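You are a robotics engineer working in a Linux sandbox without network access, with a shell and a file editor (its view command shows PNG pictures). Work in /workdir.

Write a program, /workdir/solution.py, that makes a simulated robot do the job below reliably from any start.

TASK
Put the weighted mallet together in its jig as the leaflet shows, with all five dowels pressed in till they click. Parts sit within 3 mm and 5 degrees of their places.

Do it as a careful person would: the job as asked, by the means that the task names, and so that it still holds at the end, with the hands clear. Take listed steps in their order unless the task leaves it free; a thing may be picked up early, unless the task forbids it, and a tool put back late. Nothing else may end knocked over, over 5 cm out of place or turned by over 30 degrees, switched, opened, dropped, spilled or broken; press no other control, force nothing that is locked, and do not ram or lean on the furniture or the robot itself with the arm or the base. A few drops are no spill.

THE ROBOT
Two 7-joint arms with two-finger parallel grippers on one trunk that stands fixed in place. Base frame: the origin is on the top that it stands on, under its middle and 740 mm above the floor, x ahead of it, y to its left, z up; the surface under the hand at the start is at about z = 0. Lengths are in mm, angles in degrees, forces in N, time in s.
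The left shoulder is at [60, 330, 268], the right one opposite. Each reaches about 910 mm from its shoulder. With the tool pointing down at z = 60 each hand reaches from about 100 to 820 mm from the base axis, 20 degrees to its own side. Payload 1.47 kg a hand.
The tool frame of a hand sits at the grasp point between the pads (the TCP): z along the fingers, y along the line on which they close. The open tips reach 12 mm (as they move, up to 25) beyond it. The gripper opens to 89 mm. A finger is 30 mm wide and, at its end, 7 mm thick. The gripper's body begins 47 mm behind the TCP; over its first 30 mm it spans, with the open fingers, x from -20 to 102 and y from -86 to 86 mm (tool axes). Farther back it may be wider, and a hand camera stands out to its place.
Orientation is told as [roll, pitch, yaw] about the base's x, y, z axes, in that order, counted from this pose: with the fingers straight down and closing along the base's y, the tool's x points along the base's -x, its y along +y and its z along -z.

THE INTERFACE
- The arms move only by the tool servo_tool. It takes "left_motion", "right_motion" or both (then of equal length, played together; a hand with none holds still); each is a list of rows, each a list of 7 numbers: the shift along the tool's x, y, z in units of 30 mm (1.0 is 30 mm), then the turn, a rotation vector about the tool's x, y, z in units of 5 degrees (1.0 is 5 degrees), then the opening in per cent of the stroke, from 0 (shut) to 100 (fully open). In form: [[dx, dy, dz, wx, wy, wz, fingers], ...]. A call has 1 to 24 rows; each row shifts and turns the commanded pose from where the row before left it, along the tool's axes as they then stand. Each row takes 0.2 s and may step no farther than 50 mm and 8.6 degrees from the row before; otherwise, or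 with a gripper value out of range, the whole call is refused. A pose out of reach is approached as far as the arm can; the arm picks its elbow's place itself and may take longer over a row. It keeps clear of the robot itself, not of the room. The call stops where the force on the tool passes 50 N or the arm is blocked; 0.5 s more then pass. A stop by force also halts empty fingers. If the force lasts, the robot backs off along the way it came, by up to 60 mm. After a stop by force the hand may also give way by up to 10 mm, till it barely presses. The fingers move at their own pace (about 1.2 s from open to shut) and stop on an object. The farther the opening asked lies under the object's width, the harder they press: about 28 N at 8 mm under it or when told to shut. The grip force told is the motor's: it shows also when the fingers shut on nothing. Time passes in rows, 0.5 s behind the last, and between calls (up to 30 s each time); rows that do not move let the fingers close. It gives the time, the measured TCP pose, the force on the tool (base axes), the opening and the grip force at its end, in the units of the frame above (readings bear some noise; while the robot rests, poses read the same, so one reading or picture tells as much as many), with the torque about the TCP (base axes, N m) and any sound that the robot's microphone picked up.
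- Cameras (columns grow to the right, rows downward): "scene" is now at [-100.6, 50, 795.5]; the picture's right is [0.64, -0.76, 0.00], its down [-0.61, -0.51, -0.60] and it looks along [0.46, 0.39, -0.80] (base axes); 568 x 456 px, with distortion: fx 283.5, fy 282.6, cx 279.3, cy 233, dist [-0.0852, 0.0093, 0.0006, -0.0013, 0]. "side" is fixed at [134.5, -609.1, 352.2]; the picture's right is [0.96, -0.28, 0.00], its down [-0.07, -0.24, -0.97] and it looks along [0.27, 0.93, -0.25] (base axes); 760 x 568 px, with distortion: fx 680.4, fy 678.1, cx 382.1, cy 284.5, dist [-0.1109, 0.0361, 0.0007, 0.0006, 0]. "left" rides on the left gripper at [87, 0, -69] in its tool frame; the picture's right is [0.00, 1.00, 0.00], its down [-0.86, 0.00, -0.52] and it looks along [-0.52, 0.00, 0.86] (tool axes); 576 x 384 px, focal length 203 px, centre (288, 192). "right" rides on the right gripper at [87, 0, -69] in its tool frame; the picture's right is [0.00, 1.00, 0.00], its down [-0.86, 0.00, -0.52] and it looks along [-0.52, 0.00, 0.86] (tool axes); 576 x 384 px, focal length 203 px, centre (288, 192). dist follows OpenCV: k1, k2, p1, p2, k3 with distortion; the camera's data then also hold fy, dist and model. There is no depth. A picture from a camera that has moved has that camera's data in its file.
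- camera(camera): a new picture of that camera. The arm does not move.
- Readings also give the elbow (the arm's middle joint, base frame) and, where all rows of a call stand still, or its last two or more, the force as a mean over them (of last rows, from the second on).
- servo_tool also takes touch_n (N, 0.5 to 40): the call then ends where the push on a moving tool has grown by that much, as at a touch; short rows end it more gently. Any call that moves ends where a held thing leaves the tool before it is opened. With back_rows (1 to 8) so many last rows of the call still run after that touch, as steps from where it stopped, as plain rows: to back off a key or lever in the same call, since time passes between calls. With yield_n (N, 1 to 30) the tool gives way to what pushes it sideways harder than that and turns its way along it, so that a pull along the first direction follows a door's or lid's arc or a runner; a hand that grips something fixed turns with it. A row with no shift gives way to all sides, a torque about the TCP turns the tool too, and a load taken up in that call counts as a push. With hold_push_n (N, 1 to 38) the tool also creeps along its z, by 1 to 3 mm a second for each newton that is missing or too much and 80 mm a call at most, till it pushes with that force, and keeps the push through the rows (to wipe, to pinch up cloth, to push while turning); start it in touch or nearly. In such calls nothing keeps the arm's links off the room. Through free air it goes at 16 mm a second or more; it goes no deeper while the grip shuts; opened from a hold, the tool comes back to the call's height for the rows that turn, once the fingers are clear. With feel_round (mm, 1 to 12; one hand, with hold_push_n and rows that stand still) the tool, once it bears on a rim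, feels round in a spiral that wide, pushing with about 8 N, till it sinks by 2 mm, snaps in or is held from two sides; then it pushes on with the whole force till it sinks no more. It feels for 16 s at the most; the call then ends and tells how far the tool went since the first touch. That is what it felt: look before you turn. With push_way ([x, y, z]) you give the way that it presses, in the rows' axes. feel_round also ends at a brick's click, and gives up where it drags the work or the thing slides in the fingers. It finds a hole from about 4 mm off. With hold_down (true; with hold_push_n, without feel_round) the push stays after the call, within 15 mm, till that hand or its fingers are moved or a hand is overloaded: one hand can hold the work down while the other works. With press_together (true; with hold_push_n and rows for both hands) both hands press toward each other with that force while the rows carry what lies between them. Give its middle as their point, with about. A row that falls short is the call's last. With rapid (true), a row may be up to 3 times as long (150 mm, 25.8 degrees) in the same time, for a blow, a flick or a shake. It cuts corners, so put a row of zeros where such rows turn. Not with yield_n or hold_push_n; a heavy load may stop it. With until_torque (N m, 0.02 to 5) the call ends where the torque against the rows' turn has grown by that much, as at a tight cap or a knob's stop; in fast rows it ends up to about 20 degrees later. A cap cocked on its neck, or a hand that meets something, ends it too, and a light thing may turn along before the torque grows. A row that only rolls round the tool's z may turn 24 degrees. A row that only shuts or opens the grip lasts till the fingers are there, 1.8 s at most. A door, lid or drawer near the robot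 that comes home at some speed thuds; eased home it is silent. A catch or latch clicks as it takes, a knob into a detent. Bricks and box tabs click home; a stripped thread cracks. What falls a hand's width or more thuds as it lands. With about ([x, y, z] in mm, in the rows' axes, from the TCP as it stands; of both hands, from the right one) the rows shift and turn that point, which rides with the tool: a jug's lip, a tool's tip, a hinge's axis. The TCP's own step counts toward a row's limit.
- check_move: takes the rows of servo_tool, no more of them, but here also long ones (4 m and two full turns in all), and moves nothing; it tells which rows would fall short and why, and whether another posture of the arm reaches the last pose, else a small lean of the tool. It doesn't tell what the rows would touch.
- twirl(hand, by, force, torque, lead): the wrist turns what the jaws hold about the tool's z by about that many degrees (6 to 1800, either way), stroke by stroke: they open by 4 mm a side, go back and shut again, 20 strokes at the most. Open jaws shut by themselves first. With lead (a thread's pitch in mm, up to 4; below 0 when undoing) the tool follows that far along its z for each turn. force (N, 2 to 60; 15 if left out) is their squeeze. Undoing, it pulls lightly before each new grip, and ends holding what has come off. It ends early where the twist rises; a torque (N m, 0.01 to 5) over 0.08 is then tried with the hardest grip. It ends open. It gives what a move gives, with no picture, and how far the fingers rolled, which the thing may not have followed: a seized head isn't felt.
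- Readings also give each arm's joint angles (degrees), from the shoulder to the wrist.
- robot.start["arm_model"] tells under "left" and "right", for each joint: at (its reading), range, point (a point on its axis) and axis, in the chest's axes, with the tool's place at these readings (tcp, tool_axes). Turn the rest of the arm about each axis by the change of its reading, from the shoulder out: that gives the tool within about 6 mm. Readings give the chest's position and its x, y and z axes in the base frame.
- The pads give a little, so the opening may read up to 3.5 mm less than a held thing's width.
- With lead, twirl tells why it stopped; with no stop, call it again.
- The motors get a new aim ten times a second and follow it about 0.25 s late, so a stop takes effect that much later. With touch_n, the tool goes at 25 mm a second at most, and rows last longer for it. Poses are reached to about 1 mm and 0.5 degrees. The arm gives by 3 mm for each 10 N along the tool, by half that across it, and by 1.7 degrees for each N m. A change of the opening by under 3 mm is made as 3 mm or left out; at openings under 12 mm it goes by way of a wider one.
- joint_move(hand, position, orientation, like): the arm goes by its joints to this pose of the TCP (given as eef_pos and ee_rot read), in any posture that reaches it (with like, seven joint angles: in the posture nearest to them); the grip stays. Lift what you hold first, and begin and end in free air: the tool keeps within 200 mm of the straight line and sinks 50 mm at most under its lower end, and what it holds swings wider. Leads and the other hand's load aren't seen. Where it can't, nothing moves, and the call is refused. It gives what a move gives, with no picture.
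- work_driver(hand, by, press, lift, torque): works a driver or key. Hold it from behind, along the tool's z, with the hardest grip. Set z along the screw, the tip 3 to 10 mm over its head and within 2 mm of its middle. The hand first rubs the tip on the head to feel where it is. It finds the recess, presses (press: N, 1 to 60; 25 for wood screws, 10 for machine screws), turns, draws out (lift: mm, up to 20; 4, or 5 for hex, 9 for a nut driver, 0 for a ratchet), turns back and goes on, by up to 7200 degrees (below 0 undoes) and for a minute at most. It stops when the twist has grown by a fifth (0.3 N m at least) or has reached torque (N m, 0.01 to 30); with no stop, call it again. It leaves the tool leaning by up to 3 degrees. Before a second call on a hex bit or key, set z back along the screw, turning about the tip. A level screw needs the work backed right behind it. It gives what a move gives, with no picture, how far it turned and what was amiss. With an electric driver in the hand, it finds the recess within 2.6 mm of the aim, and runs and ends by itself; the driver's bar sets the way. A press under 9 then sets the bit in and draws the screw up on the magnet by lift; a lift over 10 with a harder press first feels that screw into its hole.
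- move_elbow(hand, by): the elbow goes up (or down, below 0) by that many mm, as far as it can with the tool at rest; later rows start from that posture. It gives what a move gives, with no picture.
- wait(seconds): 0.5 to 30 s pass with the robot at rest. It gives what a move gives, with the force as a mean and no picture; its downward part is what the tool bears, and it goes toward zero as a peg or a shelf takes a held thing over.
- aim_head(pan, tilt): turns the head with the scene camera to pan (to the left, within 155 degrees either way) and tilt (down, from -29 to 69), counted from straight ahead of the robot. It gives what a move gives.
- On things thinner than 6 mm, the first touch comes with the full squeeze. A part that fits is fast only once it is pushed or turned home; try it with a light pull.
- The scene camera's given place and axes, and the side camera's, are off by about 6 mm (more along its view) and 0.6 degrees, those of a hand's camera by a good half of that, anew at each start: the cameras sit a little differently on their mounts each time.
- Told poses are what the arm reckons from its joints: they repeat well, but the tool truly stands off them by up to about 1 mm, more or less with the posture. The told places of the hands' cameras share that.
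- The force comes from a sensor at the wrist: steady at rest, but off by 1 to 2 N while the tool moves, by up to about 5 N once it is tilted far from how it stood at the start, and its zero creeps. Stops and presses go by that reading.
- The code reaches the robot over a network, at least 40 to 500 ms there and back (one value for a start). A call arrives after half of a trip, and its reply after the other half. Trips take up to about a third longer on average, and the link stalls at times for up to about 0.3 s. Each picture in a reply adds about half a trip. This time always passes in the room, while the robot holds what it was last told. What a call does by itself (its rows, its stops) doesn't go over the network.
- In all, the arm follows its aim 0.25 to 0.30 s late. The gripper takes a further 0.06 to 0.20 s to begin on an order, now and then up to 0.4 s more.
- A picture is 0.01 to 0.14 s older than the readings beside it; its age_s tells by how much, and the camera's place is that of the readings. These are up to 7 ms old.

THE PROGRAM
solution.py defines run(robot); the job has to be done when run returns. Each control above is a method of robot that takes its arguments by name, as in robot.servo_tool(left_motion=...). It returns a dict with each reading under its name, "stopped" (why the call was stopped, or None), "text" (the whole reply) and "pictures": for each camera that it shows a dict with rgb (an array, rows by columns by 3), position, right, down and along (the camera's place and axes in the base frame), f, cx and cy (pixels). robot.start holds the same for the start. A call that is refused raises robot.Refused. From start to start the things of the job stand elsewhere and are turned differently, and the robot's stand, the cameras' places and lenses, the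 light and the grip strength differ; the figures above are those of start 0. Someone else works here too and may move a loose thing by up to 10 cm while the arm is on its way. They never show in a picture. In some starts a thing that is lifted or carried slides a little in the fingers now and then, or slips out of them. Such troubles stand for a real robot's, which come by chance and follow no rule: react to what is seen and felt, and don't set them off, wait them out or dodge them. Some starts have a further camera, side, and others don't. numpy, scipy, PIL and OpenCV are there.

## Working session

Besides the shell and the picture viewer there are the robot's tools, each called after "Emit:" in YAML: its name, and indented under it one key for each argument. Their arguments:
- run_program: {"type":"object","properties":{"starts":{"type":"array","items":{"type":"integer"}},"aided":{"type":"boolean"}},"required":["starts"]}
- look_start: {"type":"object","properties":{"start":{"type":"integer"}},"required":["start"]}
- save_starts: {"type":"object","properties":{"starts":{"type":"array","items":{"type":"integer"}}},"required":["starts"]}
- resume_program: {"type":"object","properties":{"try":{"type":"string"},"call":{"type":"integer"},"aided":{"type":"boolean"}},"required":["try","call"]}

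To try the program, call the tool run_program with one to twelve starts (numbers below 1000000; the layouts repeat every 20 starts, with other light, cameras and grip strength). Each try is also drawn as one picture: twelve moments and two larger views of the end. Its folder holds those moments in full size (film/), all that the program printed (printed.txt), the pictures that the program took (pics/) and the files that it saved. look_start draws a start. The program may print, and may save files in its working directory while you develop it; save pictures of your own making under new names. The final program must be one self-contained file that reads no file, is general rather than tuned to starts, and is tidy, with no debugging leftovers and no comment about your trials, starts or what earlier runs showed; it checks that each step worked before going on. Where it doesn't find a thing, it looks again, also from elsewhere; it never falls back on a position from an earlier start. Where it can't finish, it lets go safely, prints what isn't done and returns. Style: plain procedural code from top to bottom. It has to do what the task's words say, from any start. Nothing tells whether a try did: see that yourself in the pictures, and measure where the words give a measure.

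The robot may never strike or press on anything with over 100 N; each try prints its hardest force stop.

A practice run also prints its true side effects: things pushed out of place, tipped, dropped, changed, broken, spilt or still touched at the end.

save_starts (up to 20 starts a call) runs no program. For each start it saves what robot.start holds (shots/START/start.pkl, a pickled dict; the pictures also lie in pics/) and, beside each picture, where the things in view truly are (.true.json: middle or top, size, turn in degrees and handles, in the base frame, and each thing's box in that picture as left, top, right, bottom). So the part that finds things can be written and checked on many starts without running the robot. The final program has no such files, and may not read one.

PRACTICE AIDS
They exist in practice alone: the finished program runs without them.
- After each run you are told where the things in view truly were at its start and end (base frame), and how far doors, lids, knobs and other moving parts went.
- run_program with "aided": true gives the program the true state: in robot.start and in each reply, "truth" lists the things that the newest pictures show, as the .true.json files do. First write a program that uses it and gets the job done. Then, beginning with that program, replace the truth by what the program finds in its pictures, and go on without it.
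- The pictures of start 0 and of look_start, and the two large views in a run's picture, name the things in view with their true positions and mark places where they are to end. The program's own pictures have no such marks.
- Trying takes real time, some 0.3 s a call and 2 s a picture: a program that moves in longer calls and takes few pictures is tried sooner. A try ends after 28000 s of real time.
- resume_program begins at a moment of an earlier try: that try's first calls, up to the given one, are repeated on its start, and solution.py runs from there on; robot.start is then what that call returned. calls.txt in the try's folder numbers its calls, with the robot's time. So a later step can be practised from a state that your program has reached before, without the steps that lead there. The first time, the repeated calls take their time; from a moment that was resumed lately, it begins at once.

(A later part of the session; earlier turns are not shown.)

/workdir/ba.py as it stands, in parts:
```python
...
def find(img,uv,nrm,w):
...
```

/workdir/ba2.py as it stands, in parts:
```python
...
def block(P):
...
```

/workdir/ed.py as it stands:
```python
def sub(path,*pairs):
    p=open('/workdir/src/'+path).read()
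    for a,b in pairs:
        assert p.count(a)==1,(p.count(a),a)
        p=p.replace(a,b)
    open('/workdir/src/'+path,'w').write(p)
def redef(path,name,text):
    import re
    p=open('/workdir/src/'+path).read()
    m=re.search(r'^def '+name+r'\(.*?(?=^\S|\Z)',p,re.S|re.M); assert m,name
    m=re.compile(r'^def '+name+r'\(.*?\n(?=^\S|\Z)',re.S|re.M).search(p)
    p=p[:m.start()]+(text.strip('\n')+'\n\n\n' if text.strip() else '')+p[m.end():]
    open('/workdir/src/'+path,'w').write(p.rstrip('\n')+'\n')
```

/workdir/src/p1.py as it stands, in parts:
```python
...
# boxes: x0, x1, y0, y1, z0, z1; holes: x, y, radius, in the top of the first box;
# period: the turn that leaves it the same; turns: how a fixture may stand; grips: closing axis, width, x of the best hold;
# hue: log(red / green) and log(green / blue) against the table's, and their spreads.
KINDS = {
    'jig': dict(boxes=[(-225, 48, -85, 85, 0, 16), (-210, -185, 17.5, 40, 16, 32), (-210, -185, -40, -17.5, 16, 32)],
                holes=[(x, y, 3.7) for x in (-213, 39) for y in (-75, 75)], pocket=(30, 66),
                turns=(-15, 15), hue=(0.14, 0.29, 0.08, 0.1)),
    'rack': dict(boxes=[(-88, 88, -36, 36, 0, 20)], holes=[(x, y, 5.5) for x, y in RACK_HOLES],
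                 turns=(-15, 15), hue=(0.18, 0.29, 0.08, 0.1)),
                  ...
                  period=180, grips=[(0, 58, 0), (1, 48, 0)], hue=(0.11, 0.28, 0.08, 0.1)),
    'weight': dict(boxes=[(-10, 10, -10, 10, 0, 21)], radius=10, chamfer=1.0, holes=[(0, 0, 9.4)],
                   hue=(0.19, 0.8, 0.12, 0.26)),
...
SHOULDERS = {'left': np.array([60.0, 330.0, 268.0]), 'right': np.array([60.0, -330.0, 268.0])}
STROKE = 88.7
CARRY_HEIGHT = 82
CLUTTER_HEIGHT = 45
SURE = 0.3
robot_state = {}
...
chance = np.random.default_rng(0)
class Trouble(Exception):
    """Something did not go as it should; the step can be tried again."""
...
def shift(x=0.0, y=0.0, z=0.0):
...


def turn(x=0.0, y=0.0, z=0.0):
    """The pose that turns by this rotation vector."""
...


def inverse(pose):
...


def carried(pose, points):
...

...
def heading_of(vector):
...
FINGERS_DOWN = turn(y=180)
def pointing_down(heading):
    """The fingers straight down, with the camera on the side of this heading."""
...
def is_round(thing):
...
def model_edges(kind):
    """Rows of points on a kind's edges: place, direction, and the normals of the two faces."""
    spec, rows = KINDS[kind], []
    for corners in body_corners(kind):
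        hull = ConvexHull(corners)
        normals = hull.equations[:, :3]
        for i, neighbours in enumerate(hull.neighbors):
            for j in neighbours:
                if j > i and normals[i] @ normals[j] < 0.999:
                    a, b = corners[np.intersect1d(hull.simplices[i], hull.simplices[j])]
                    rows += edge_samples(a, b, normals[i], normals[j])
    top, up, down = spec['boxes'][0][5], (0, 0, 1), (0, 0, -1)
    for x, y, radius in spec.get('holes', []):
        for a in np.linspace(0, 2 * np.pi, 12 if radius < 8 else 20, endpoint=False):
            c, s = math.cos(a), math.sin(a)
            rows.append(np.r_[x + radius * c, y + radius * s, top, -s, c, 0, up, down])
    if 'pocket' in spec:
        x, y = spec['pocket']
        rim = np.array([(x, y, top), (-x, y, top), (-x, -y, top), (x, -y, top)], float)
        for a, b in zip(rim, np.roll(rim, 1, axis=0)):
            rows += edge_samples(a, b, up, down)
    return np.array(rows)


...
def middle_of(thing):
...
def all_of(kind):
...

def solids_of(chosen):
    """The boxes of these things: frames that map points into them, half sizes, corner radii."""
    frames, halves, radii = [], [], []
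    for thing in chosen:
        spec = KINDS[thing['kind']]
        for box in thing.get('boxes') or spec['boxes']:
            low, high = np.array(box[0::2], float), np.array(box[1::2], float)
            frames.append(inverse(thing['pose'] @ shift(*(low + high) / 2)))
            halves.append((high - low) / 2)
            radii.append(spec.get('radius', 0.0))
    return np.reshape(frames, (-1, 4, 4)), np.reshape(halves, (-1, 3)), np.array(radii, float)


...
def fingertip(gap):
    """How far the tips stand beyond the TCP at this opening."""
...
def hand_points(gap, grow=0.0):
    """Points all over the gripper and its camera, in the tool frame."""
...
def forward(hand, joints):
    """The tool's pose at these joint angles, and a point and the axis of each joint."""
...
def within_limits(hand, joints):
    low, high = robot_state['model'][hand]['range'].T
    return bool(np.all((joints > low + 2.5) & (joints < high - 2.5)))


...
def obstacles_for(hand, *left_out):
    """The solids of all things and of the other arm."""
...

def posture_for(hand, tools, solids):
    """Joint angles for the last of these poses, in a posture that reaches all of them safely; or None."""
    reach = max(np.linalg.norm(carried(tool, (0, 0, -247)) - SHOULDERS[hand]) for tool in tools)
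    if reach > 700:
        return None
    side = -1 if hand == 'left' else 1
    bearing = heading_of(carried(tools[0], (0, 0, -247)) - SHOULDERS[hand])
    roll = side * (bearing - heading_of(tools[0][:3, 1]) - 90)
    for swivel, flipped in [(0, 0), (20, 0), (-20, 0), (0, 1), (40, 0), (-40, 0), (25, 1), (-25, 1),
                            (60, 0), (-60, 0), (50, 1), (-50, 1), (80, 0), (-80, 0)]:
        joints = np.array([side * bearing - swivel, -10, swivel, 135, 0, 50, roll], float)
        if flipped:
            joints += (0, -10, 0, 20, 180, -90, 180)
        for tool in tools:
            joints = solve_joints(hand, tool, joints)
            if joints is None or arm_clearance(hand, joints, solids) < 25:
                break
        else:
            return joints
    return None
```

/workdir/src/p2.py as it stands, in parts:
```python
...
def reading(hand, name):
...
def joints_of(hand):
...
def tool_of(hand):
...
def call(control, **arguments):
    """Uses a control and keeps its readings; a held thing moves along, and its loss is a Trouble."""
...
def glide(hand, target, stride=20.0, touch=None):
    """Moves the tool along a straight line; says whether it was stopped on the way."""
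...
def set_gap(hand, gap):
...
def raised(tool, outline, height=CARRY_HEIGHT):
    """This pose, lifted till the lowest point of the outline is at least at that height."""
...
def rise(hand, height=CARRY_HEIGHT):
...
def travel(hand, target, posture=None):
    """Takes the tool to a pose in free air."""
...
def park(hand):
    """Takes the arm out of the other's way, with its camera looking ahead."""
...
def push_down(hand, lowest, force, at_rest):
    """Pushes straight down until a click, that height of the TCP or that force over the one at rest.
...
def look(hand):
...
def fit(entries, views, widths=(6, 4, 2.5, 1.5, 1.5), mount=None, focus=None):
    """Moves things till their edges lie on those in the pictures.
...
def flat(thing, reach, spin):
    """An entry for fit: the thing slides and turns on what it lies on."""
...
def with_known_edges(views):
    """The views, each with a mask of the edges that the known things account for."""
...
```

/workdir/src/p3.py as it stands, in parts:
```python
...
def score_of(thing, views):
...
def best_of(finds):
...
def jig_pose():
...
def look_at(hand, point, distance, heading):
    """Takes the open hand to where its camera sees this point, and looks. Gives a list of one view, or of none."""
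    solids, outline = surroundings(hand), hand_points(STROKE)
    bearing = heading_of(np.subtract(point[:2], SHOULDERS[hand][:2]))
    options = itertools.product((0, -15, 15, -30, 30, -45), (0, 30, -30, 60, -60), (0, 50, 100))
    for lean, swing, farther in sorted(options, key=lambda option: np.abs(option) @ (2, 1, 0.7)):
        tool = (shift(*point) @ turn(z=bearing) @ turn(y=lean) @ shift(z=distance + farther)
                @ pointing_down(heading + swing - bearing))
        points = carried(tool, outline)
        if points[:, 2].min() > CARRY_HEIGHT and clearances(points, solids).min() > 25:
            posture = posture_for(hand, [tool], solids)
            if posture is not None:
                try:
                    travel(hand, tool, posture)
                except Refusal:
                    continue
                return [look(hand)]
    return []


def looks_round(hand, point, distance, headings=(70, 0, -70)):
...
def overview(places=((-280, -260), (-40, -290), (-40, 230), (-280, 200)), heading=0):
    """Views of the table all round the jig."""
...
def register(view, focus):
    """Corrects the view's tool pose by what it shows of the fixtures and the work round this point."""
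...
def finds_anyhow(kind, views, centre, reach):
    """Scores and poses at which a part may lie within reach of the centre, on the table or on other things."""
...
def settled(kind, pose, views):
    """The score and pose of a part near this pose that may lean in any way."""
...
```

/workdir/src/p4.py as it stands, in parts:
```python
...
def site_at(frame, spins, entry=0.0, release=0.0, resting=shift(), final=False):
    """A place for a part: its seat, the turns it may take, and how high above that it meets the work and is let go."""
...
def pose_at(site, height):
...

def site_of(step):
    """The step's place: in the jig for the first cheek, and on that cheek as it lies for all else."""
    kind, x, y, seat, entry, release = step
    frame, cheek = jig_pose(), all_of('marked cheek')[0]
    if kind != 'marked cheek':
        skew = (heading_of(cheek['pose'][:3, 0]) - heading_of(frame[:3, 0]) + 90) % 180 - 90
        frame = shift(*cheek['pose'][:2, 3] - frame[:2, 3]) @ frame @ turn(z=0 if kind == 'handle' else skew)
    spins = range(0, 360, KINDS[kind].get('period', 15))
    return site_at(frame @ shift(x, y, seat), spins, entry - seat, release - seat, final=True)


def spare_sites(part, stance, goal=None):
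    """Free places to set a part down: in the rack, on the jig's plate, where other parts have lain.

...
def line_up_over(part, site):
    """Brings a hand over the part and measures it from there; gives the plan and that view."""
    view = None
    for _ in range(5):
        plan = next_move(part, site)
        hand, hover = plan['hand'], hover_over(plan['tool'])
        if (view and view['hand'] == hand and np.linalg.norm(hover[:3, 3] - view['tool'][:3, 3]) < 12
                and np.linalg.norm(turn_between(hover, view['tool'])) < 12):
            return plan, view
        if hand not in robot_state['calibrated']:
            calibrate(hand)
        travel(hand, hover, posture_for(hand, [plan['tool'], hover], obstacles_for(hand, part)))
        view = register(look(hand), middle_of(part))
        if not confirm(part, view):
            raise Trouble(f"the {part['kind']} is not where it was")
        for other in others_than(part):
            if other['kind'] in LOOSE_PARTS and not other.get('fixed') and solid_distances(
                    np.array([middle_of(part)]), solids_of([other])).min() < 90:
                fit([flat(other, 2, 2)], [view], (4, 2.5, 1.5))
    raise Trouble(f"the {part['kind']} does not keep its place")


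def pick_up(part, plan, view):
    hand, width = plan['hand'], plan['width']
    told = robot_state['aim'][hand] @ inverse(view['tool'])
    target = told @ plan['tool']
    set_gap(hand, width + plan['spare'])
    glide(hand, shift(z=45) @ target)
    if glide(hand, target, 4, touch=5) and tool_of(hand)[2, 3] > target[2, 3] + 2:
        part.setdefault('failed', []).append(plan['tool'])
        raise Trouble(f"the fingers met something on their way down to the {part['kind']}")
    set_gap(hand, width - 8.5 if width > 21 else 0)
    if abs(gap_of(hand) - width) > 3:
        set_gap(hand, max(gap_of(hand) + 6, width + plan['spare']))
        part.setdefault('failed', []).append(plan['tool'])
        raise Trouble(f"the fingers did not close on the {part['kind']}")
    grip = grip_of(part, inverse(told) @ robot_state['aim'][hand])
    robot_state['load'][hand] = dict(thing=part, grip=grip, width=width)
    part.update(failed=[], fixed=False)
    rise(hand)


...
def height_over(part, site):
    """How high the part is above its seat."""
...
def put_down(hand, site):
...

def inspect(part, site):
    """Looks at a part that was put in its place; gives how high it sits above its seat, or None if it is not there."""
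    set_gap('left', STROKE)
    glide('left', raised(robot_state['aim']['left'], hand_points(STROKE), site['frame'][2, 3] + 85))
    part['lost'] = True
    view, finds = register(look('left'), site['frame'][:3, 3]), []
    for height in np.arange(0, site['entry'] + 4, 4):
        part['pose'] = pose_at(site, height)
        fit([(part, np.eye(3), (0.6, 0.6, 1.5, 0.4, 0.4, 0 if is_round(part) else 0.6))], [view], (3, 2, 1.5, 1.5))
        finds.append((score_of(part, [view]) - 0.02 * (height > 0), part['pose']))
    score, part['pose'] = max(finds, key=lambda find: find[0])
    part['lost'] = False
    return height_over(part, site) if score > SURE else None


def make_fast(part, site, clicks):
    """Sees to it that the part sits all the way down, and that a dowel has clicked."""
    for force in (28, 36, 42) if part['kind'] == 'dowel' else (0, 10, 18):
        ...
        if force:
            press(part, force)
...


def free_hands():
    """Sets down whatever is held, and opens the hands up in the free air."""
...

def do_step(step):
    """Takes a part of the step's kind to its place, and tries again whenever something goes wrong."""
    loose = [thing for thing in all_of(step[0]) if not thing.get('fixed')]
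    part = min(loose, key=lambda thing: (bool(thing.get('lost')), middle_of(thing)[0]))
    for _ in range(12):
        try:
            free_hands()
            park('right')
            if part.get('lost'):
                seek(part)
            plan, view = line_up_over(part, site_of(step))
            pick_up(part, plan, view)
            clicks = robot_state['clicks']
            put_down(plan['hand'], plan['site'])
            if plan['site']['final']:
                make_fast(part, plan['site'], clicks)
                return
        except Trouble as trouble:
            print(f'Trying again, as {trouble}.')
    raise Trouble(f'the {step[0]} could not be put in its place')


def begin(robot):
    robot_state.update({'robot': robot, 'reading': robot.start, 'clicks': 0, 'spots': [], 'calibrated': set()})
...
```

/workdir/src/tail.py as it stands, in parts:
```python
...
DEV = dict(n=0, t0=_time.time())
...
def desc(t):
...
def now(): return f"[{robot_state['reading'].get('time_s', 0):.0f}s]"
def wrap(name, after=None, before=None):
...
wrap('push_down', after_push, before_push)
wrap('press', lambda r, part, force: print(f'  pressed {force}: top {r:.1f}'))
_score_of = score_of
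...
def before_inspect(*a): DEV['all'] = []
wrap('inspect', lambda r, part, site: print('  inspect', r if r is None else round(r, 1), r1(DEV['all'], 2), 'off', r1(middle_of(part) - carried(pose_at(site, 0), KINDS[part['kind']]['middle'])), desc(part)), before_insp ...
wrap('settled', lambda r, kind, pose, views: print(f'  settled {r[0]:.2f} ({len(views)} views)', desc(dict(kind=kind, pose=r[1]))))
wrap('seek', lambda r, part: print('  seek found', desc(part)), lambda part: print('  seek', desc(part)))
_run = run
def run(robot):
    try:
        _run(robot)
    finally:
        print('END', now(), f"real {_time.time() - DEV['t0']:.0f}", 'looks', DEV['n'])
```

View /workdir/runs/007_start1/film.png

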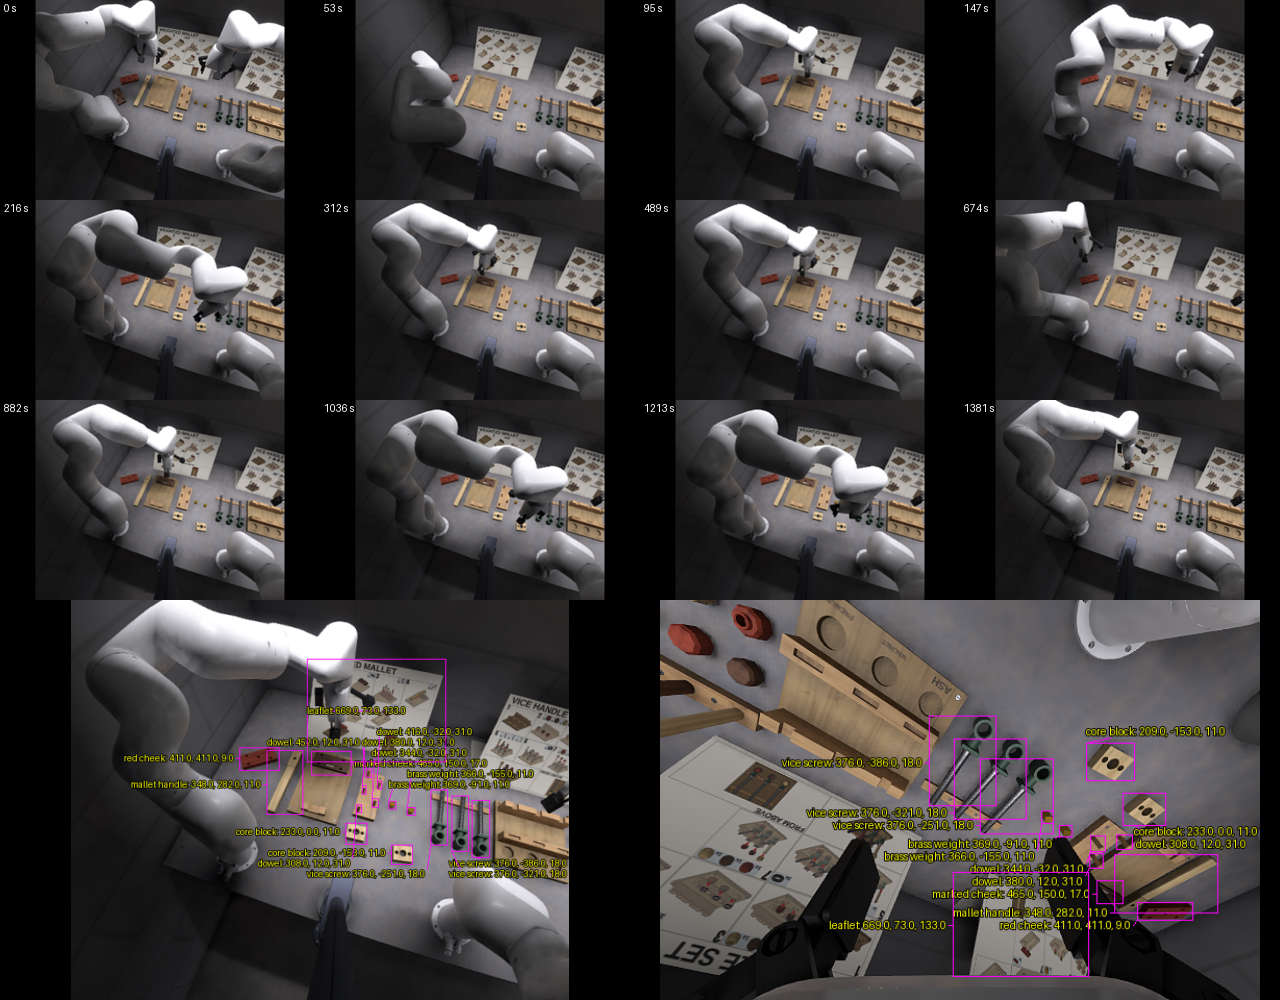

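```bash
cd /workdir; cat > e1.py <<'E'
from ed import sub,redef
sub('p1.py',
("""                holes=[(x, y, 3.7) for x in (-213, 39) for y in (-75, 75)], pocket=(30, 66),
""","""                holes=[(x, y, 3.7) for x in (-213, 39) for y in (-75, 75)], pocket=(30, 66, 8),
"""),
("radius=10, chamfer=1.0, holes=[(0, 0, 9.4)]","radius=10, chamfer=1.5, holes=[(0, 0, 8.7)]"),
("""# period: the turn that leaves it the same; turns: how a fixture may stand; grips: closing axis, width, x of the best hold;
""","""# pocket: half its width and length, and its floor; period: the turn that leaves the thing the same;
# turns: how a fixture may stand; grips: closing axis, width, x of the best hold;
"""),
("        x, y = spec['pocket']\n","        x, y, _ = spec['pocket']\n"),
("""        for box in thing.get('boxes') or spec['boxes']:
""","""        for box in thing.get('boxes') or hollow_boxes(spec):
"""),
("def solids_of(chosen):",'''def hollow_boxes(spec):
    """The boxes of a kind, with its pocket left free."""
    if 'pocket' not in spec:
        return spec['boxes']
    (x0, x1, y0, y1, z0, z1), (x, y, floor) = spec['boxes'][0], spec['pocket']
    return [(x0, -x, y0, y1, z0, z1), (x, x1, y0, y1, z0, z1), (x0, x1, y0, -y, z0, z1), (x0, x1, y, y1, z0, z1),
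            (x0, x1, y0, y1, z0, floor)] + spec['boxes'][1:]


def solids_of(chosen):'''),
("""    return bool(np.all((joints > low + 2.5) & (joints < high - 2.5)))
""","""    return bool(np.all((joints > low + 2.5) & (joints < high - 2.5))) and joints[1] > -UPPER_ARM_BACK
"""),
("STROKE = 88.7\n","UPPER_ARM_BACK = 74\nSTROKE = 88.7\n"),
("def posture_for(hand, tools, solids):","def posture_for(hand, tools, solids, may_flip=True):"),
("""        if flipped:
            joints +=""","""        if flipped and not may_flip:
            continue
        if flipped:
            joints +="""),
)
redef('p2.py','swing','''
def swing(hand, joints, tool):
    """Moves by the joints, in pieces so short that the robot makes no detours of its own."""
    start = joints_of(hand)
    count = math.ceil(np.abs((joints - start) / (50, 35, 50, 35, 60, 40, 200)).max() + 1e-6)
    for like in np.linspace(start, joints, count + 1)[1:]:
        pose = tool if np.allclose(like, joints) else forward(hand, like)[0]
        angles = Rotation.from_matrix((pose @ FINGERS_DOWN)[:3, :3]).as_euler('xyz', degrees=True)
        stopped = call('joint_move', hand=hand, position=pose[:3, 3].tolist(), orientation=angles.tolist(),
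                       like=like.tolist())
        robot_state['aim'][hand] = tool_of(hand) if stopped else pose
        if stopped:
            raise Trouble(f'the arm was stopped on its way: {stopped}')
''')
sub('p3.py',("posture = posture_for(hand, [tool], solids)\n","posture = posture_for(hand, [tool], solids, may_flip=False)\n"))
redef('p3.py','seek','''
def seated(kind, site, views):
    """The score and pose of a part as it may sit in its place, all the way down or not."""
    finds = []
    for height in np.arange(0, site['entry'] + 4, 4):
        thing = dict(kind=kind, pose=pose_at(site, height))
        fit([(thing, np.eye(3), (0.6, 0.6, 1.5, 0.4, 0.4, 0 if is_round(thing) else 0.6))], views, (3, 2, 1.5, 1.5))
        finds.append((score_of(thing, views) - 0.03 * (height > 0), thing['pose']))
    return max(finds, key=lambda find: find[0])


def seek(part, site):
    """Finds a part that is not where it was thought to be, however it has come to lie."""
    kind, centre = part['kind'], middle_of(part) * (1, 1, 0)
    views = looks_round('left', centre, 150)
    for reach in (150, 430, 430):
        if reach > 150:
            centre = carried(jig_pose(), (-90, -30, 0))
            views += overview(((-280, -260), (-40, -290), (-60, 0), (-40, 230), (-280, 200), (-330, -30)),
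                              chance.uniform(-90, 90))
        views = with_known_edges(views)
        finds = finds_anyhow(kind, views, centre, reach)[:5]
        finds += [settled(kind, pose, views) for _, pose in finds] + [seated(kind, site, views)]
        for score, pose in sorted(finds, key=lambda find: -find[0])[:2]:
            if score < SURE / 2:
                break
            close = with_known_edges(looks_round('left', carried(pose, KINDS[kind]['middle']), 115))
            views += close
            score, pose = best_of([settled(kind, pose, close or views), seated(kind, site, close or views)])
            if score > SURE:
                part.update(pose=pose, lost=False)
                return
    raise Trouble(f'the {kind} was not found')
''')
redef('p4.py','site_of','''
def site_of(step):
    """The step's place: in the jig for the first cheek, in its block for a weight, else on that cheek as it lies."""
    kind, x, y, seat, entry, release = step
    frame, cheek = jig_pose(), all_of('marked cheek')[0]
    if kind != 'marked cheek':
        skew = (heading_of(cheek['pose'][:3, 0]) - heading_of(frame[:3, 0]) + 90) % 180 - 90
        frame = shift(*cheek['pose'][:2, 3] - frame[:2, 3]) @ frame @ turn(z=0 if kind == 'handle' else skew)
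    frame = frame @ shift(x, y, seat)
    if kind == 'weight':
        frame[:2, 3] = min((block['pose'][:2, 3] for block in all_of('block')), key=lambda xy: np.linalg.norm(xy - frame[:2, 3]))
    return site_at(frame, range(0, 360, KINDS[kind].get('period', 15)), entry - seat, release - seat, final=True)
''')
redef('p4.py','press','''
def press(part, site, force):
    """Presses on a part with the shut fingertips; gives how high they feel it to be above its seat."""
    kind = part['kind']
    spot = (-22 if kind == 'handle' else 0, 0, KINDS[kind]['boxes'][0][5])
    top = carried(part['pose'], spot)
    target = shift(*top) @ pointing_down(0 if kind == 'dowel' else 90) @ shift(z=-fingertip(0))
    above = raised(target, hand_points(0), max(CARRY_HEIGHT, top[2] + 12))
    travel('left', above)
    set_gap('left', 0)
    glide('left', above)
    at_rest, lowest = reading('left', 'contact_force'), shift(z=-height_over(part, site) - 6) @ target
    glide('left', lowest, 2, touch=3)
    push_down('left', lowest[2, 3], force, at_rest)
    height = tool_of('left')[2, 3] - fingertip(0) - carried(pose_at(site, 0), spot)[2]
    glide('left', shift(z=10) @ robot_state['aim']['left'], 5)
    rise('left')
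    return height
''')
redef('p4.py','inspect','''
def inspect(part, site):
    """Looks at a part that is in its place, and measures how it sits there; gives the view."""
    set_gap('left', STROKE)
    over = raised(robot_state['aim']['left'], hand_points(STROKE), site['frame'][2, 3] + 85)
    glide('left', over)
    part['lost'] = True
    view = register(look('left'), site['frame'][:3, 3])
    score, part['pose'] = seated(part['kind'], site, [view])
    if score < SURE:
        raise Trouble(f"the {part['kind']} is not to be seen in its place")
    part['lost'] = False
    return view
''')
redef('p4.py','make_fast','''
def in_place(part, site):
    """Whether the part has entered its place, so that at most a push from above is wanting."""
    kind, pose = part['kind'], inverse(site['frame']) @ part['pose']
    period = KINDS[kind].get('period', 1)
    skew = (heading_of(pose[:3, 0]) + period / 2) % period - period / 2
    aside = np.linalg.norm((carried(pose, KINDS[kind]['middle']) - KINDS[kind]['middle'])[:2])
    return aside < 4 and abs(skew) < 4 and abs(pose[2, 2]) > 0.99 and height_over(part, site) < site['entry'] - 2


def make_fast(part, site):
    """Sees to it that the part sits all the way down, and that a dowel has clicked."""
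    dowel = part['kind'] == 'dowel'
    for force in (28, 36, 42) if dowel else (0, 10, 18):
        clicked = robot_state['clicks'] > part['clicks']
        felt = press(part, site, 12 if dowel and clicked else force) if force else None
        view = inspect(part, site)
        down = height_over(part, site) < 1.8 if felt is None else -3 < felt < 2
        if down and (not dowel or force > 40 or robot_state['clicks'] > part['clicks']):
            part.update(pose=pose_at(site, 0), fixed=True)
            fit([flat(part, 0.8, 0.8)], [view], (3, 2, 1.5, 1.5))
            return
    part['stuck'] = True
    raise Trouble(f"the {part['kind']} does not sit in its place")
''')
redef('p4.py','do_step','''
def do_step(step):
    """Takes a part of the step's kind to its place, and tries again whenever something goes wrong."""
    loose = [thing for thing in all_of(step[0]) if not thing.get('fixed')]
    part, site = min(loose, key=lambda thing: (bool(thing.get('lost')), middle_of(thing)[0])), site_of(step)
    part['clicks'] = robot_state['clicks']
    for _ in range(12):
        try:
            free_hands()
            park('right')
            if part.get('lost'):
                seek(part, site)
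            if part.get('stuck') or not in_place(part, site):
                plan, view = line_up_over(part, site)
                pick_up(part, plan, view)
                put_down(plan['hand'], plan['site'])
            if in_place(part, site):
                make_fast(part, site)
                return
        except Trouble as trouble:
            print(f'Trying again, as {trouble}.')
    raise Trouble(f'the {step[0]} could not be put in its place')
''')
sub('p4.py',
("    part.update(failed=[], fixed=False)\n","    part.update(failed=[], stuck=False, clicks=robot_state['clicks'])\n"),
("""        travel(hand, hover, posture_for(hand, [plan['tool'], hover], obstacles_for(hand, part)))
        view =""","""        try:
            travel(hand, hover, posture_for(hand, [plan['tool'], hover], obstacles_for(hand, part)))
        except Refusal:
            part.setdefault('failed', []).append(plan['tool'])
            continue
        view ="""),
)
sub('tail.py',
("wrap('press', lambda r, part, force: print(f'  pressed {force}: top {r:.1f}'))","wrap('press', lambda r, part, site, force: print(f'  pressed {force}: felt {r:.1f}'))"),
("print('  inspect', r if r is None else round(r, 1),","print('  inspect', round(height_over(part, site), 1),"),
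("wrap('seek', lambda r, part: print('  seek found', desc(part)), lambda part: print('  seek', desc(part)))",
"""def before_seek(part, site):
    print('  seek', desc(part), now()); DEV['seeks'] = DEV.get('seeks', 0) + 1
    if DEV['seeks'] > 2: raise SystemExit('dev cap')
def after_seek(r, part, site): print('  seek found', desc(part)); DEV['seeks'] = 0
wrap('seek', after_seek, before_seek)
wrap('seated', lambda r, kind, site, views: print(f'  seated {r[0]:.2f}') if len(views) > 1 else 0)
_print = print
def print(*a, **k):
    _print(*a, **k)
    if str(a[0]).startswith('Trying again'):
        DEV['troubles'] = DEV.get('troubles', 0) + 1
        if DEV['troubles'] > 14: raise SystemExit('dev cap')"""),
("    finally:\n","    except SystemExit as e:\n        print('STOP', e)\n    finally:\n"),
)
E
python e1.py && ./mk.sh && (python t2.py 0 2 3 5 7 8 10 11 13 > /tmp/a.txt & python t2.py 1 4 6 9 12 14 15 16 17 18 19 > /tmp/b.txt; wait; cat /tmp/a.txt /tmp/b.txt | cut -c1-230)
```

```text
1592 solution.py
layout 0
   park [[3, -8, 7, 108, -3, 80, -7], [-19, -40, 0, 136, 0, 84, 126]]
   views 7 11
   marked cheek left final at [168. 526.  27.] head 22 tilt 0 w 58 spare 20 tcp in part [ 0.   0.  27.1] put head 90 ways 1 2 [-61, -41, 0, 175, 0, 47, -39] t 0.2 0.6
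   dowel left final at [308. 112.  62.] head 0 tilt 0 w 10 spare 20 tcp in part [ 0.  0. 58.] put head 0 ways 1 1 [41, -18, 0, 154, 0, 45, 41] t 0.2 0.5
   dowel left final at [344.  68.  62.] head 0 tilt 0 w 10 spare 20 tcp in part [ 0.  0. 58.] put head 0 ways 1 1 [43, -7, 0, 143, 0, 44, 43] t 0.2 0.4
   dowel left final at [380. 112.  62.] head 0 tilt 0 w 10 spare 20 tcp in part [ 0.  0. 58.] put head 0 ways 1 1 [34, -7, 0, 143, 0, 44, 34] t 0.2 0.4
   dowel left final at [416.  68.  62.] head 0 tilt 0 w 10 spare 20 tcp in part [ 0.  0. 58.] put head 0 ways 1 1 [36, 3, 0, 132, 0, 46, 36] t 0.2 0.4
   dowel left final at [452. 112.  62.] head 0 tilt 0 w 10 spare 20 tcp in part [ 0.  0. 58.] put head 0 ways 1 1 [29, 4, 0, 130, 0, 46, 29] t 0.2 0.4
   handle left final at [326. 396.  32.] head -1 tilt 0 w 32 spare 20 tcp in part [-88.   -0.   31.6] put head 0 ways 1 1 [-14, -26, 0, 166, 0, 41, -15] t 0.1 0.4
   block left final at [228.  48.  28.] head 51 tilt 0 w 58 spare 20 tcp in part [ 0.   0.  28.1] put head 90 ways 1 2 [59, -14, 0, 156, 0, 38, 110] t 0.1 0.5
   block left final at [334. -29.  28.] head 80 tilt 0 w 58 spare 20 tcp in part [ 0.   0.  28.1] put head 90 ways 1 1 [53, 8, 0, 131, 0, 41, 133] t 0.1 0.3
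   weight left final at [168. 139.  34.] head 0 tilt 0 w 20 spare 20 tcp in part [ 0.   0.  34.1] put head 4 ways 2 2 [29, -51, 40, 173, 37, 57, 34] t 0.4 0.7
   weight left final at [517.  70.  34.] head 0 tilt 0 w 20 spare 20 tcp in part [ 0.   0.  34.1] put head -6 ways 1 1 [30, 20, 0, 114, 0, 46, 30] t 0.4 0.6
   red cheek left final at [543. 465.  24.] head 6 tilt 0 w 58 spare 20 tcp in part [ 0.   0.  24.1] put head 90 ways 1 1 [-16, 16, 0, 120, 0, 44, -10] t 0.1 0.5
layout 2
   park [[-16, 16, 0, 120, 0, 44, -10], [11, 0, 0, 139, 0, 41, 101], [12, -19, 2, 119, 0, 81, -3], [-19, -40, 0, 136, 0, 84, 126]]
   views 7 11
   marked cheek left final at [121. 613.  27.] head 50 tilt 0 w 58 spare 20 tcp in part [ 0.   0.  27.1] put head 90 ways 1 2 [-78, -23, 0, 163, 0, 39, -28] t 0.3 0.8
   block left final at [264. 105.  28.] head -23 tilt 0 w 58 spare 20 tcp in part [ 0.   0.  28.1] put head 90 ways 2 2 [48, -19, 0, 161, 0, 39, 25] t 0.1 0.3
   weight left final at [223. 196.  34.] head 0 tilt 0 w 20 spare 20 tcp in part [ 0.   0.  34.1] put head -0 ways 3 3 [-18, -13, 50, 150, -164, -40, -161] t 0.6 1.5
   weight left final at [504. 242.  34.] head -75 tilt 0 w 20 spare 20 tcp in part [-10.3  -2.2  34.1] put head 12 ways 1 1 [11, 8, 0, 131, 0, 41, -64] t 2.4 2.6
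layout 3
   park [[-38, 4, 0, 136, 0, 40, -65], [-3, -1, 0, 140, 0, 41, 87], [11, -12, 2, 114, -1, 78, -4], [-19, -40, 0, 136, 0, 84, 126]]
   views 7 11
   marked cheek left final at [136. 576.  27.] head 6 tilt 0 w 58 spare 20 tcp in part [ 0.   0.  27.1] put head 90 ways 1 2 [-73, -31, 0, 169, 0, 42, -67] t 0.2 0.7
   dowel left final at [258. 262.  62.] head 0 tilt 0 w 10 spare 20 tcp in part [ 0.  0. 58.] put head 0 ways 2 2 [-17, -63, 40, 172, 38, 69, -11] t 0.2 0.5
   block left final at [278.  67.  28.] head 14 tilt 0 w 58 spare 20 tcp in part [ 0.   0.  28.1] put head 90 ways 2 2 [50, -11, 0, 153, 0, 38, 64] t 0.1 0.4
   block left final at [467. 280.  28.] head 68 tilt 0 w 58 spare 12 tcp in part [-0.  -7.9 28.1] put head -90 ways 1 1 [7, 1, 0, 140, 0, 39, 75] t 0.5 0.9
   weight left final at [169. 205.  34.] head 0 tilt 0 w 20 spare 20 tcp in part [ 0.   0.  34.1] put head 11 ways 3 3 [118, -33, -50, 161, 145, -47, -81] t 0.4 0.9
layout 5
   park [[-53, 6, 0, 134, 0, 40, 26], [-11, -9, 0, 149, 0, 40, 79], [11, -24, -7, 127, -1, 76, -12], [-19, -40, 0, 136, 0, 84, 126]]
   TROUBLE there is no free way for the arm
layout 7
   park [[36, -13, -2, 129, -1, 64, -11], [46, -8, 0, 136, 0, 52, 136], [45, -8, 0, 136, 0, 52, 46], [45, -8, 0, 136, 0, 52, -45], [13, -18, 2, 118, 0, 79, -2], [-19, -40, 0, 136, 0, 84, 126]]
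   views 7 12
   GLIDE FAIL
   marked cheek left final at [137. 528.  27.] head -58 tilt 0 w 58 spare 20 tcp in part [ 0.   0.  27.1] put head 90 ways 2 2 [-18, -73, -60, 172, -58, 77, -83] t 0.2 0.6
   block left final at [181. 236.  28.] head -88 tilt 0 w 58 spare 20 tcp in part [ 0.   0.  28.1] put head 90 ways 3 3 [111, -40, -50, 165, 141, -50, -172] t 0.2 1.1
   block left final at [292. 100.  28.] head -54 tilt 0 w 58 spare 20 tcp in part [ 0.   0.  28.1] put head 90 ways 2 1 [45, -14, 0, 156, 0, 38, -9] t 0.1 0.5
   weight left final at [182.  36.  34.] head 0 tilt 0 w 20 spare 20 tcp in part [ 0.   0.  34.1] put head 10 ways 2 2 [67, -17, 0, 158, 0, 39, 67] t 0.3 0.5
layout 8
   park [[-42, 9, 0, 130, 0, 41, 13], [-3, -1, 0, 140, 0, 41, 87], [9, -14, 3, 114, -1, 80, -6], [-19, -40, 0, 136, 0, 84, 126]]
   views 7 11
   marked cheek left final at [161. 473.  29.] head 44 tilt 10 w 58 spare 20 tcp in part [ 0.  -1.1 29.4] put head 90 ways 4 3 [-101, -31, 25, 166, -150, -38, 123] t 0.9 3.1
   block left final at [162.  73.  28.] head 90 tilt 0 w 58 spare 20 tcp in part [ 0.   0.  28.1] put head 90 ways 2 2 [68, -26, 0, 165, 0, 40, 158] t 0.2 0.7
   block left final at [572.  50.  28.] head -48 tilt 0 w 58 spare 12 tcp in part [ 0.   0.  28.1] put head 90 ways 2 2 [29, 30, 0, 99, 0, 51, -19] t 0.2 2.8
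layout 10
   park [[-27, 2, 0, 138, 0, 39, -1], [11, 0, 0, 139, 0, 41, 101], [9, -13, 3, 109, -1, 85, -5], [-19, -40, 0, 136, 0, 84, 126]]
   views 7 10
   marked cheek left spare [355. 150.  16.] at [181. 458.  28.] head -44 tilt 25 w 58 spare 20 tcp in part [-0.  -2.6 28.5] put head -0 ways 4 5 [-9, -3, 0, 154, 153, -47, 149] t 2.5 8.0
   handle left final at [344. 289.  32.] head -6 tilt 0 w 32 spare 20 tcp in part [-88.    0.   31.6] put head -0 ways 2 1 [8, -23, 0, 164, 0, 40, 2] t 0.1 0.2
   block left final at [177.  19.  28.] head 24 tilt 0 w 58 spare 20 tcp in part [ 0.   0.  28.1] put head 90 ways 3 3 [48, 14, 25, 124, 171, -43, -77] t 0.1 0.9
   weight left final at [334.  50.  41.] head 75 tilt 10 w 20 spare 20 tcp in part [ 0.3  1.7 41.3] put head 4 ways 1 1 [49, 0, 0, 138, -11, 48, 132] t 2.3 2.7
layout 11
   park [[-13, -6, 0, 148, 0, 38, -21], [24, 5, 0, 132, 0, 42, 114], [14, -16, 2, 115, 0, 81, -1], [-19, -40, 0, 136, 0, 84, 126]]
   views 7 12
   marked cheek left final at [175. 608.  27.] head -45 tilt 0 w 58 spare 20 tcp in part [ 0.   0.  27.1] put head 90 ways 1 2 [-68, -20, 0, 161, 0, 39, -113] t 0.1 0.5
   block left final at [186. 236.  28.] head 16 tilt 0 w 58 spare 20 tcp in part [ 0.   0.  28.1] put head 90 ways 3 3 [108, -37, -50, 164, 142, -49, -72] t 0.1 0.6
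   block left final at [571. 101.  28.] head 58 tilt 0 w 58 spare 20 tcp in part [ 0.   0.  28.1] put head 90 ways 1 2 [24, 26, 0, 105, 0, 49, 82] t 0.1 0.3
   weight left final at [270. 237.  34.] head 0 tilt 0 w 20 spare 12 tcp in part [ 0.   0.  34.1] put head 6 ways 2 2 [24, -40, 0, 174, 0, 46, 24] t 0.7 0.9
   red cheek left final at [447. 663.  26.] head -50 tilt 10 w 58 spare 20 tcp in part [-0.  -1.1 26.4] put head 90 ways 1 1 [-37, 18, 0, 117, -14, 47, -78] t 0.1 0.5
layout 13
   park [[-37, 18, 0, 117, -14, 47, -78], [-7, 0, 0, 139, 14, 44, 72], [49, -25, -34, 123, -9, 78, -53], [15, -33, -17, 130, -5, 81, 37], [-19, -40, 0, 136, 0, 84, 126]]
   TROUBLE there is no free way for the arm
layout 1
   park [[15, -29, -6, 129, -2, 80, -8], [-19, -40, 0, 136, 0, 84, 126]]
   views 7 10
   marked cheek left final at [256. 422.  27.] head 48 tilt 0 w 58 spare 20 tcp in part [ 0.   0.  27.1] put head 90 ways 1 2 [-56, -52, 40, 174, 37, 57, -4] t 0.2 0.6
   handle left final at [355. 282.  32.] head -1 tilt 0 w 32 spare 20 tcp in part [-88.   -0.   31.6] put head 0 ways 2 1 [9, -20, 0, 161, 0, 39, 8] t 0.1 0.3
   block left final at [ 209. -153.   28.] head 9 tilt 0 w 58 spare 20 tcp in part [ 0.   0.  28.1] put head 90 ways 1 2 [73, 17, 0, 119, 0, 44, 82] t 0.1 0.5
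layout 4
   park [[-13, -8, 0, 150, 0, 38, -67], [24, 5, 0, 132, 0, 42, 114], [-3, -12, 12, 114, -4, 78, -8], [-19, -40, 0, 136, 0, 84, 126]]
   views 7 10
   marked cheek left final at [287. 393.  27.] head 36 tilt 0 w 58 spare 20 tcp in part [ 0.   0.  27.1] put head 90 ways 2 2 [-16, -37, 0, 173, 0, 45, 20] t 0.1 0.4
   handle left final at [354. 280.  32.] head 4 tilt 0 w 32 spare 20 tcp in part [-88.    0.   31.6] put head -0 ways 2 1 [10, -21, 0, 162, 0, 39, 14] t 0.1 0.3
   block left final at [ 520. -141.   28.] head 66 tilt 0 w 58 spare 20 tcp in part [ 0.   0.  28.1] put head 90 ways 2 2 [46, 45, 0, 73, 0, 62, 112] t 0.1 0.3
   weight left final at [ 87. -59.  39.] head 15 tilt 10 w 20 spare 20 tcp in part [-6.8 -1.9 38.8] put head 1 ways 4 3 [78, 21, 0, 112, -166, -47, -96] t 4.2 11.6
   weight left final at [165. -65.  34.] head 0 tilt 0 w 20 spare 20 tcp in part [ 0.   0.  34.1] put head -2 ways 3 3 [57, 27, 25, 105, 165, -50, -92] t 0.4 1.0
layout 6
   park [[-10, -3, 0, 144, 0, 38, 39], [24, 5, 0, 132, 0, 42, 114], [11, -11, 3, 110, -1, 81, -3], [-19, -40, 0, 136, 0, 84, 126]]
   views 7 12
   marked cheek left final at [193. 530.  27.] head 15 tilt 0 w 58 spare 20 tcp in part [ 0.   0.  27.1] put head 90 ways 1 2 [-56, -36, 0, 172, 0, 44, -41] t 0.1 0.5
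   handle left final at [183. 261.  32.] head 90 tilt 0 w 32 spare 20 tcp in part [-88.    0.   31.6] put head -0 ways 3 4 [-6, -25, 25, 163, -164, -41, -85] t 0.1 2.7
   block left final at [324.  72.  28.] head -79 tilt 0 w 58 spare 20 tcp in part [ 0.   0.  28.1] put head 90 ways 1 2 [44, -6, 0, 148, 0, 38, -35] t 0.1 0.6
   weight left final at [237. 245.  39.] head 60 tilt 10 w 20 spare 20 tcp in part [-1.8  0.  38.8] put head -1 ways 3 3 [42, -10, 0, 152, 165, -41, -66] t 4.2 4.8
   weight left final at [247.  67.  34.] head 0 tilt 0 w 20 spare 20 tcp in part [ 0.   0.  34.1] put head 9 ways 2 2 [55, -16, 0, 157, 0, 39, 55] t 0.3 0.5
layout 9
   park [[-37, -3, 0, 145, 0, 38, -25], [-3, -1, 0, 140, 0, 41, 87], [6, -16, 5, 113, -1, 83, -7], [-19, -40, 0, 136, 0, 84, 126]]
   views 7 11
   marked cheek left final at [231. 488.  27.] head -25 tilt 0 w 58 spare 20 tcp in part [ 0.   0.  27.1] put head 90 ways 2 2 [-43, -38, 0, 173, 0, 45, -68] t 0.2 0.7
   block left final at [583. -18.  28.] head -45 tilt 0 w 58 spare 20 tcp in part [ 0.   0.  28.1] put head 90 ways 2 2 [34, 38, 0, 85, 0, 57, -11] t 0.1 1.9
   weight left final at [217. -10.  34.] head 0 tilt 0 w 20 spare 20 tcp in part [ 0.   0.  34.1] put head 2 ways 1 2 [65, -6, 0, 147, 0, 39, 65] t 0.3 0.5
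   red cheek left final at [491. 524.  24.] head -80 tilt 0 w 58 spare 20 tcp in part [ 0.   0.  24.1] put head 90 ways 1 2 [-24, 11, 0, 126, 0, 42, -104] t 0.1 0.8
layout 12
   park [[-24, 11, 0, 126, 0, 42, -104], [-7, 5, 0, 132, 0, 42, -2], [11, 0, 0, 139, 0, 41, 101], [5, -17, 5, 116, -1, 81, -7], [-19, -40, 0, 136, 0, 84, 126]]
   views 7 11
   marked cheek left final at [240. 547.  27.] head -49 tilt 0 w 58 spare 20 tcp in part [ 0.   0.  27.1] put head 90 ways 2 2 [-50, -24, 0, 165, 0, 40, -99] t 0.1 0.5
   handle left final at [305. 386.  32.] head 6 tilt 0 w 32 spare 20 tcp in part [-88.   -0.   31.6] put head 0 ways 2 1 [-13, -33, 0, 170, 0, 43, -7] t 0.1 0.2
   block left final at [385. -67.  28.] head 37 tilt 0 w 58 spare 20 tcp in part [ 0.   0.  28.1] put head 90 ways 2 1 [51, 18, 0, 117, 0, 45, 88] t 0.1 0.3
   block left final at [508. -72.  28.] head -50 tilt 0 w 58 spare 20 tcp in part [ 0.   0.  28.1] put head 90 ways 2 2 [42, 33, 0, 93, 0, 54, -8] t 0.1 0.5
   weight left final at [252. -37.  34.] head 0 tilt 0 w 20 spare 20 tcp in part [ 0.   0.  34.1] put head 6 ways 1 2 [62, 1, 0, 139, 0, 40, 62] t 0.3 0.5
layout 14
   park [[-26, 3, 0, 137, 0, 40, 60], [11, 0, 0, 139, 0, 41, 101], [9, -24, 2, 126, 0, 78, -7], [-19, -40, 0, 136, 0, 84, 126]]
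   views 7 12
   marked cheek left final at [165. 223.  27.] head 75 tilt 0 w 58 spare 20 tcp in part [-0.  42.9 27.1] put head 90 ways 5 3 [120, -41, -50, 166, 140, -52, 1] t 0.8 3.8
   block left final at [ 177. -146.   28.] head 55 tilt 0 w 58 spare 20 tcp in part [ 0.   0.  28.1] put head 90 ways 2 2 [76, 14, 0, 122, 0, 43, 131] t 0.1 0.4
   weight left final at [183.  31.  34.] head 0 tilt 0 w 20 spare 20 tcp in part [ 0.   0.  34.1] put head -12 ways 1 2 [68, -15, 0, 157, 0, 39, 68] t 0.3 0.5
   weight left final at [ 525. -129.   34.] head 0 tilt 0 w 20 spare 20 tcp in part [ 0.   0.  34.1] put head 9 ways 2 2 [45, 44, 0, 75, 0, 61, 45] t 0.3 0.5
   red cheek left final at [282. 452.  24.] head -50 tilt 0 w 58 spare 20 tcp in part [ 0.   0.  24.1] put head 90 ways 2 2 [-29, -32, 0, 170, 0, 42, -79] t 0.0 0.6
layout 15
   park [[-3, -14, 0, 151, 0, 42, -23], [-29, -32, 0, 170, 0, 42, -79], [-5, -16, 0, 153, 0, 43, 15], [18, 2, 0, 136, 0, 41, 108], [61, -37, -44, 125, -22, 81, -47], [21, -39, -22, 131, -11, 82, 40], [-19, -40, 0, 136, 0, 84, 126]
   TROUBLE there is no free way for the arm
layout 16
   park [[74, 48, -93, 120, 45, 85, 135], [64, 28, -68, 121, 34, 70, 135], [55, 10, -34, 128, 17, 61, 135], [45, -8, 0, 136, 0, 52, 135], [45, -8, 0, 136, 0, 52, 45], [46, -8, 0, 136, 0, 52, -44], [4, -17, 6, 117, -1, 81, -8], [-1
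   views 7 10
   marked cheek left final at [237. 403.  29.] head -17 tilt 10 w 58 spare 20 tcp in part [ 0.  22.5 29.4] put head 90 ways 1 2 [-17, -42, 0, 173, -7, 57, -30] t 1.3 1.6
   block left final at [151.  -7.  28.] head 90 tilt 0 w 58 spare 20 tcp in part [ 0.   0.  28.1] put head 90 ways 3 3 [54, 17, 25, 120, 170, -45, -5] t 0.1 0.7
   block left final at [ 189. -235.   28.] head 49 tilt 0 w 58 spare 20 tcp in part [ 0.   0.  28.1] put head 90 ways 2 1 [77, 29, 0, 100, 0, 51, 126] t 0.1 0.3
   weight left final at [ 435. -130.   34.] head 0 tilt 0 w 20 spare 20 tcp in part [ 0.   0.  34.1] put head 8 ways 2 1 [51, 31, 0, 96, 0, 53, 51] t 0.3 0.4
layout 17
   park [[-14, -5, 0, 147, 0, 38, 71], [24, 5, 0, 132, 0, 42, 114], [15, -29, -6, 127, -2, 82, -8], [-19, -40, 0, 136, 0, 84, 126]]
   views 7 10
   marked cheek left final at [276. 319.  27.] head -14 tilt 0 w 58 spare 20 tcp in part [ 0.  21.4 27.1] put head 90 ways 1 2 [-28, -52, 40, 174, 37, 57, -38] t 0.7 1.0
   handle left final at [378. 225.  32.] head -1 tilt 0 w 32 spare 20 tcp in part [-88.   -0.   31.6] put head 0 ways 2 1 [18, -13, 0, 155, 0, 38, 17] t 0.1 0.3
   block left final at [ 567. -138.   28.] head 83 tilt 0 w 58 spare 20 tcp in part [ 0.   0.  28.1] put head 90 ways 3 2 [43, 54, 0, 58, 0, 68, 126] t 0.1 0.3
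   weight left final at [123. -19.  34.] head 0 tilt 0 w 20 spare 20 tcp in part [ 0.   0.  34.1] put head 9 ways 3 3 [59, 18, 25, 119, 169, -45, -90] t 0.3 1.0
   weight left final at [ 440. -164.   34.] head 0 tilt 0 w 20 spare 20 tcp in part [ 0.   0.  34.1] put head 4 ways 2 2 [52, 37, 0, 86, 0, 57, 52] t 0.4 0.6
   red cheek left final at [398. 390.  26.] head 86 tilt 10 w 58 spare 20 tcp in part [-0.   1.1 26.4] put head 90 ways 3 4 [0, 14, 0, 124, 165, -43, -84] t 0.5 6.5
layout 18
   park [[25, 11, 2, 124, 59, 16, -5], [16, 9, 5, 126, 117, -14, -48], [0, 14, 0, 124, 165, -43, -84], [11, 10, 2, 124, 134, -23, -44], [22, 8, 4, 125, 101, -2, -4], [27, 10, 2, 123, 45, 25, 63], [33, 12, 0, 122, -11, 52, 130], [4
   views 7 10
   marked cheek left final at [153. 143.  27.] head 78 tilt 0 w 58 spare 20 tcp in part [ 0.   0.  27.1] put head 90 ways 4 3 [6, -13, 50, 150, -164, -39, -59] t 0.2 0.8
   handle left final at [384. 251.  32.] head -5 tilt 0 w 32 spare 20 tcp in part [-88.    0.   31.6] put head -0 ways 2 1 [14, -13, 0, 155, 0, 38, 9] t 0.1 0.3
   block left final at [ 155. -202.   28.] head 54 tilt 0 w 58 spare 20 tcp in part [ 0.   0.  28.1] put head 90 ways 1 2 [80, 22, 0, 110, 0, 47, 134] t 0.1 0.4
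   block left final at [ 457. -201.   28.] head 72 tilt 0 w 58 spare 20 tcp in part [ 0.   0.  28.1] put head 90 ways 2 2 [53, 46, 0, 72, 0, 62, 125] t 0.1 0.3
   weight left spare [355.  46.  16.] at [ 628. -206.   35.] head -15 tilt 25 w 20 spare 20 tcp in part [-4.1 -1.3 35.1] put head 18 ways 4 3 [46, 58, 0, 57, -18, 45, 42] t 14.3 16.0
   red cheek left final at [450. 375.  26.] head 73 tilt 10 w 58 spare 20 tcp in part [-0.   1.1 26.4] put head 90 ways 3 4 [1, 20, 0, 114, 166, -44, -96] t 0.6 5.7
layout 19
   park [[23, 15, 0, 121, 58, 12, -13], [13, 17, 0, 119, 116, -20, -59], [1, 20, 0, 114, 166, -44, -96], [11, 14, 7, 116, 112, -23, -29], [21, 8, 13, 119, 58, 0, 37], [27, 10, 7, 121, 23, 26, 84], [33, 12, 0, 122, -11, 52, 130], [
   views 7 12
   marked cheek left final at [171. 457.  29.] head -70 tilt 10 w 58 spare 20 tcp in part [ 0.  -1.1 29.4] put head 90 ways 4 4 [-28, -19, 0, 161, 164, -38, 95] t 1.0 6.0
   weight left final at [ 282. -134.   34.] head 0 tilt 0 w 20 spare 20 tcp in part [ 0.   0.  34.1] put head -9 ways 1 2 [64, 18, 0, 117, 0, 45, 64] t 0.4 0.6
   weight left final at [473. -82.  34.] head 0 tilt 0 w 20 spare 20 tcp in part [ 0.   0.  34.1] put head -5 ways 2 1 [45, 30, 0, 99, 0, 52, 45] t 0.3 0.5
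```

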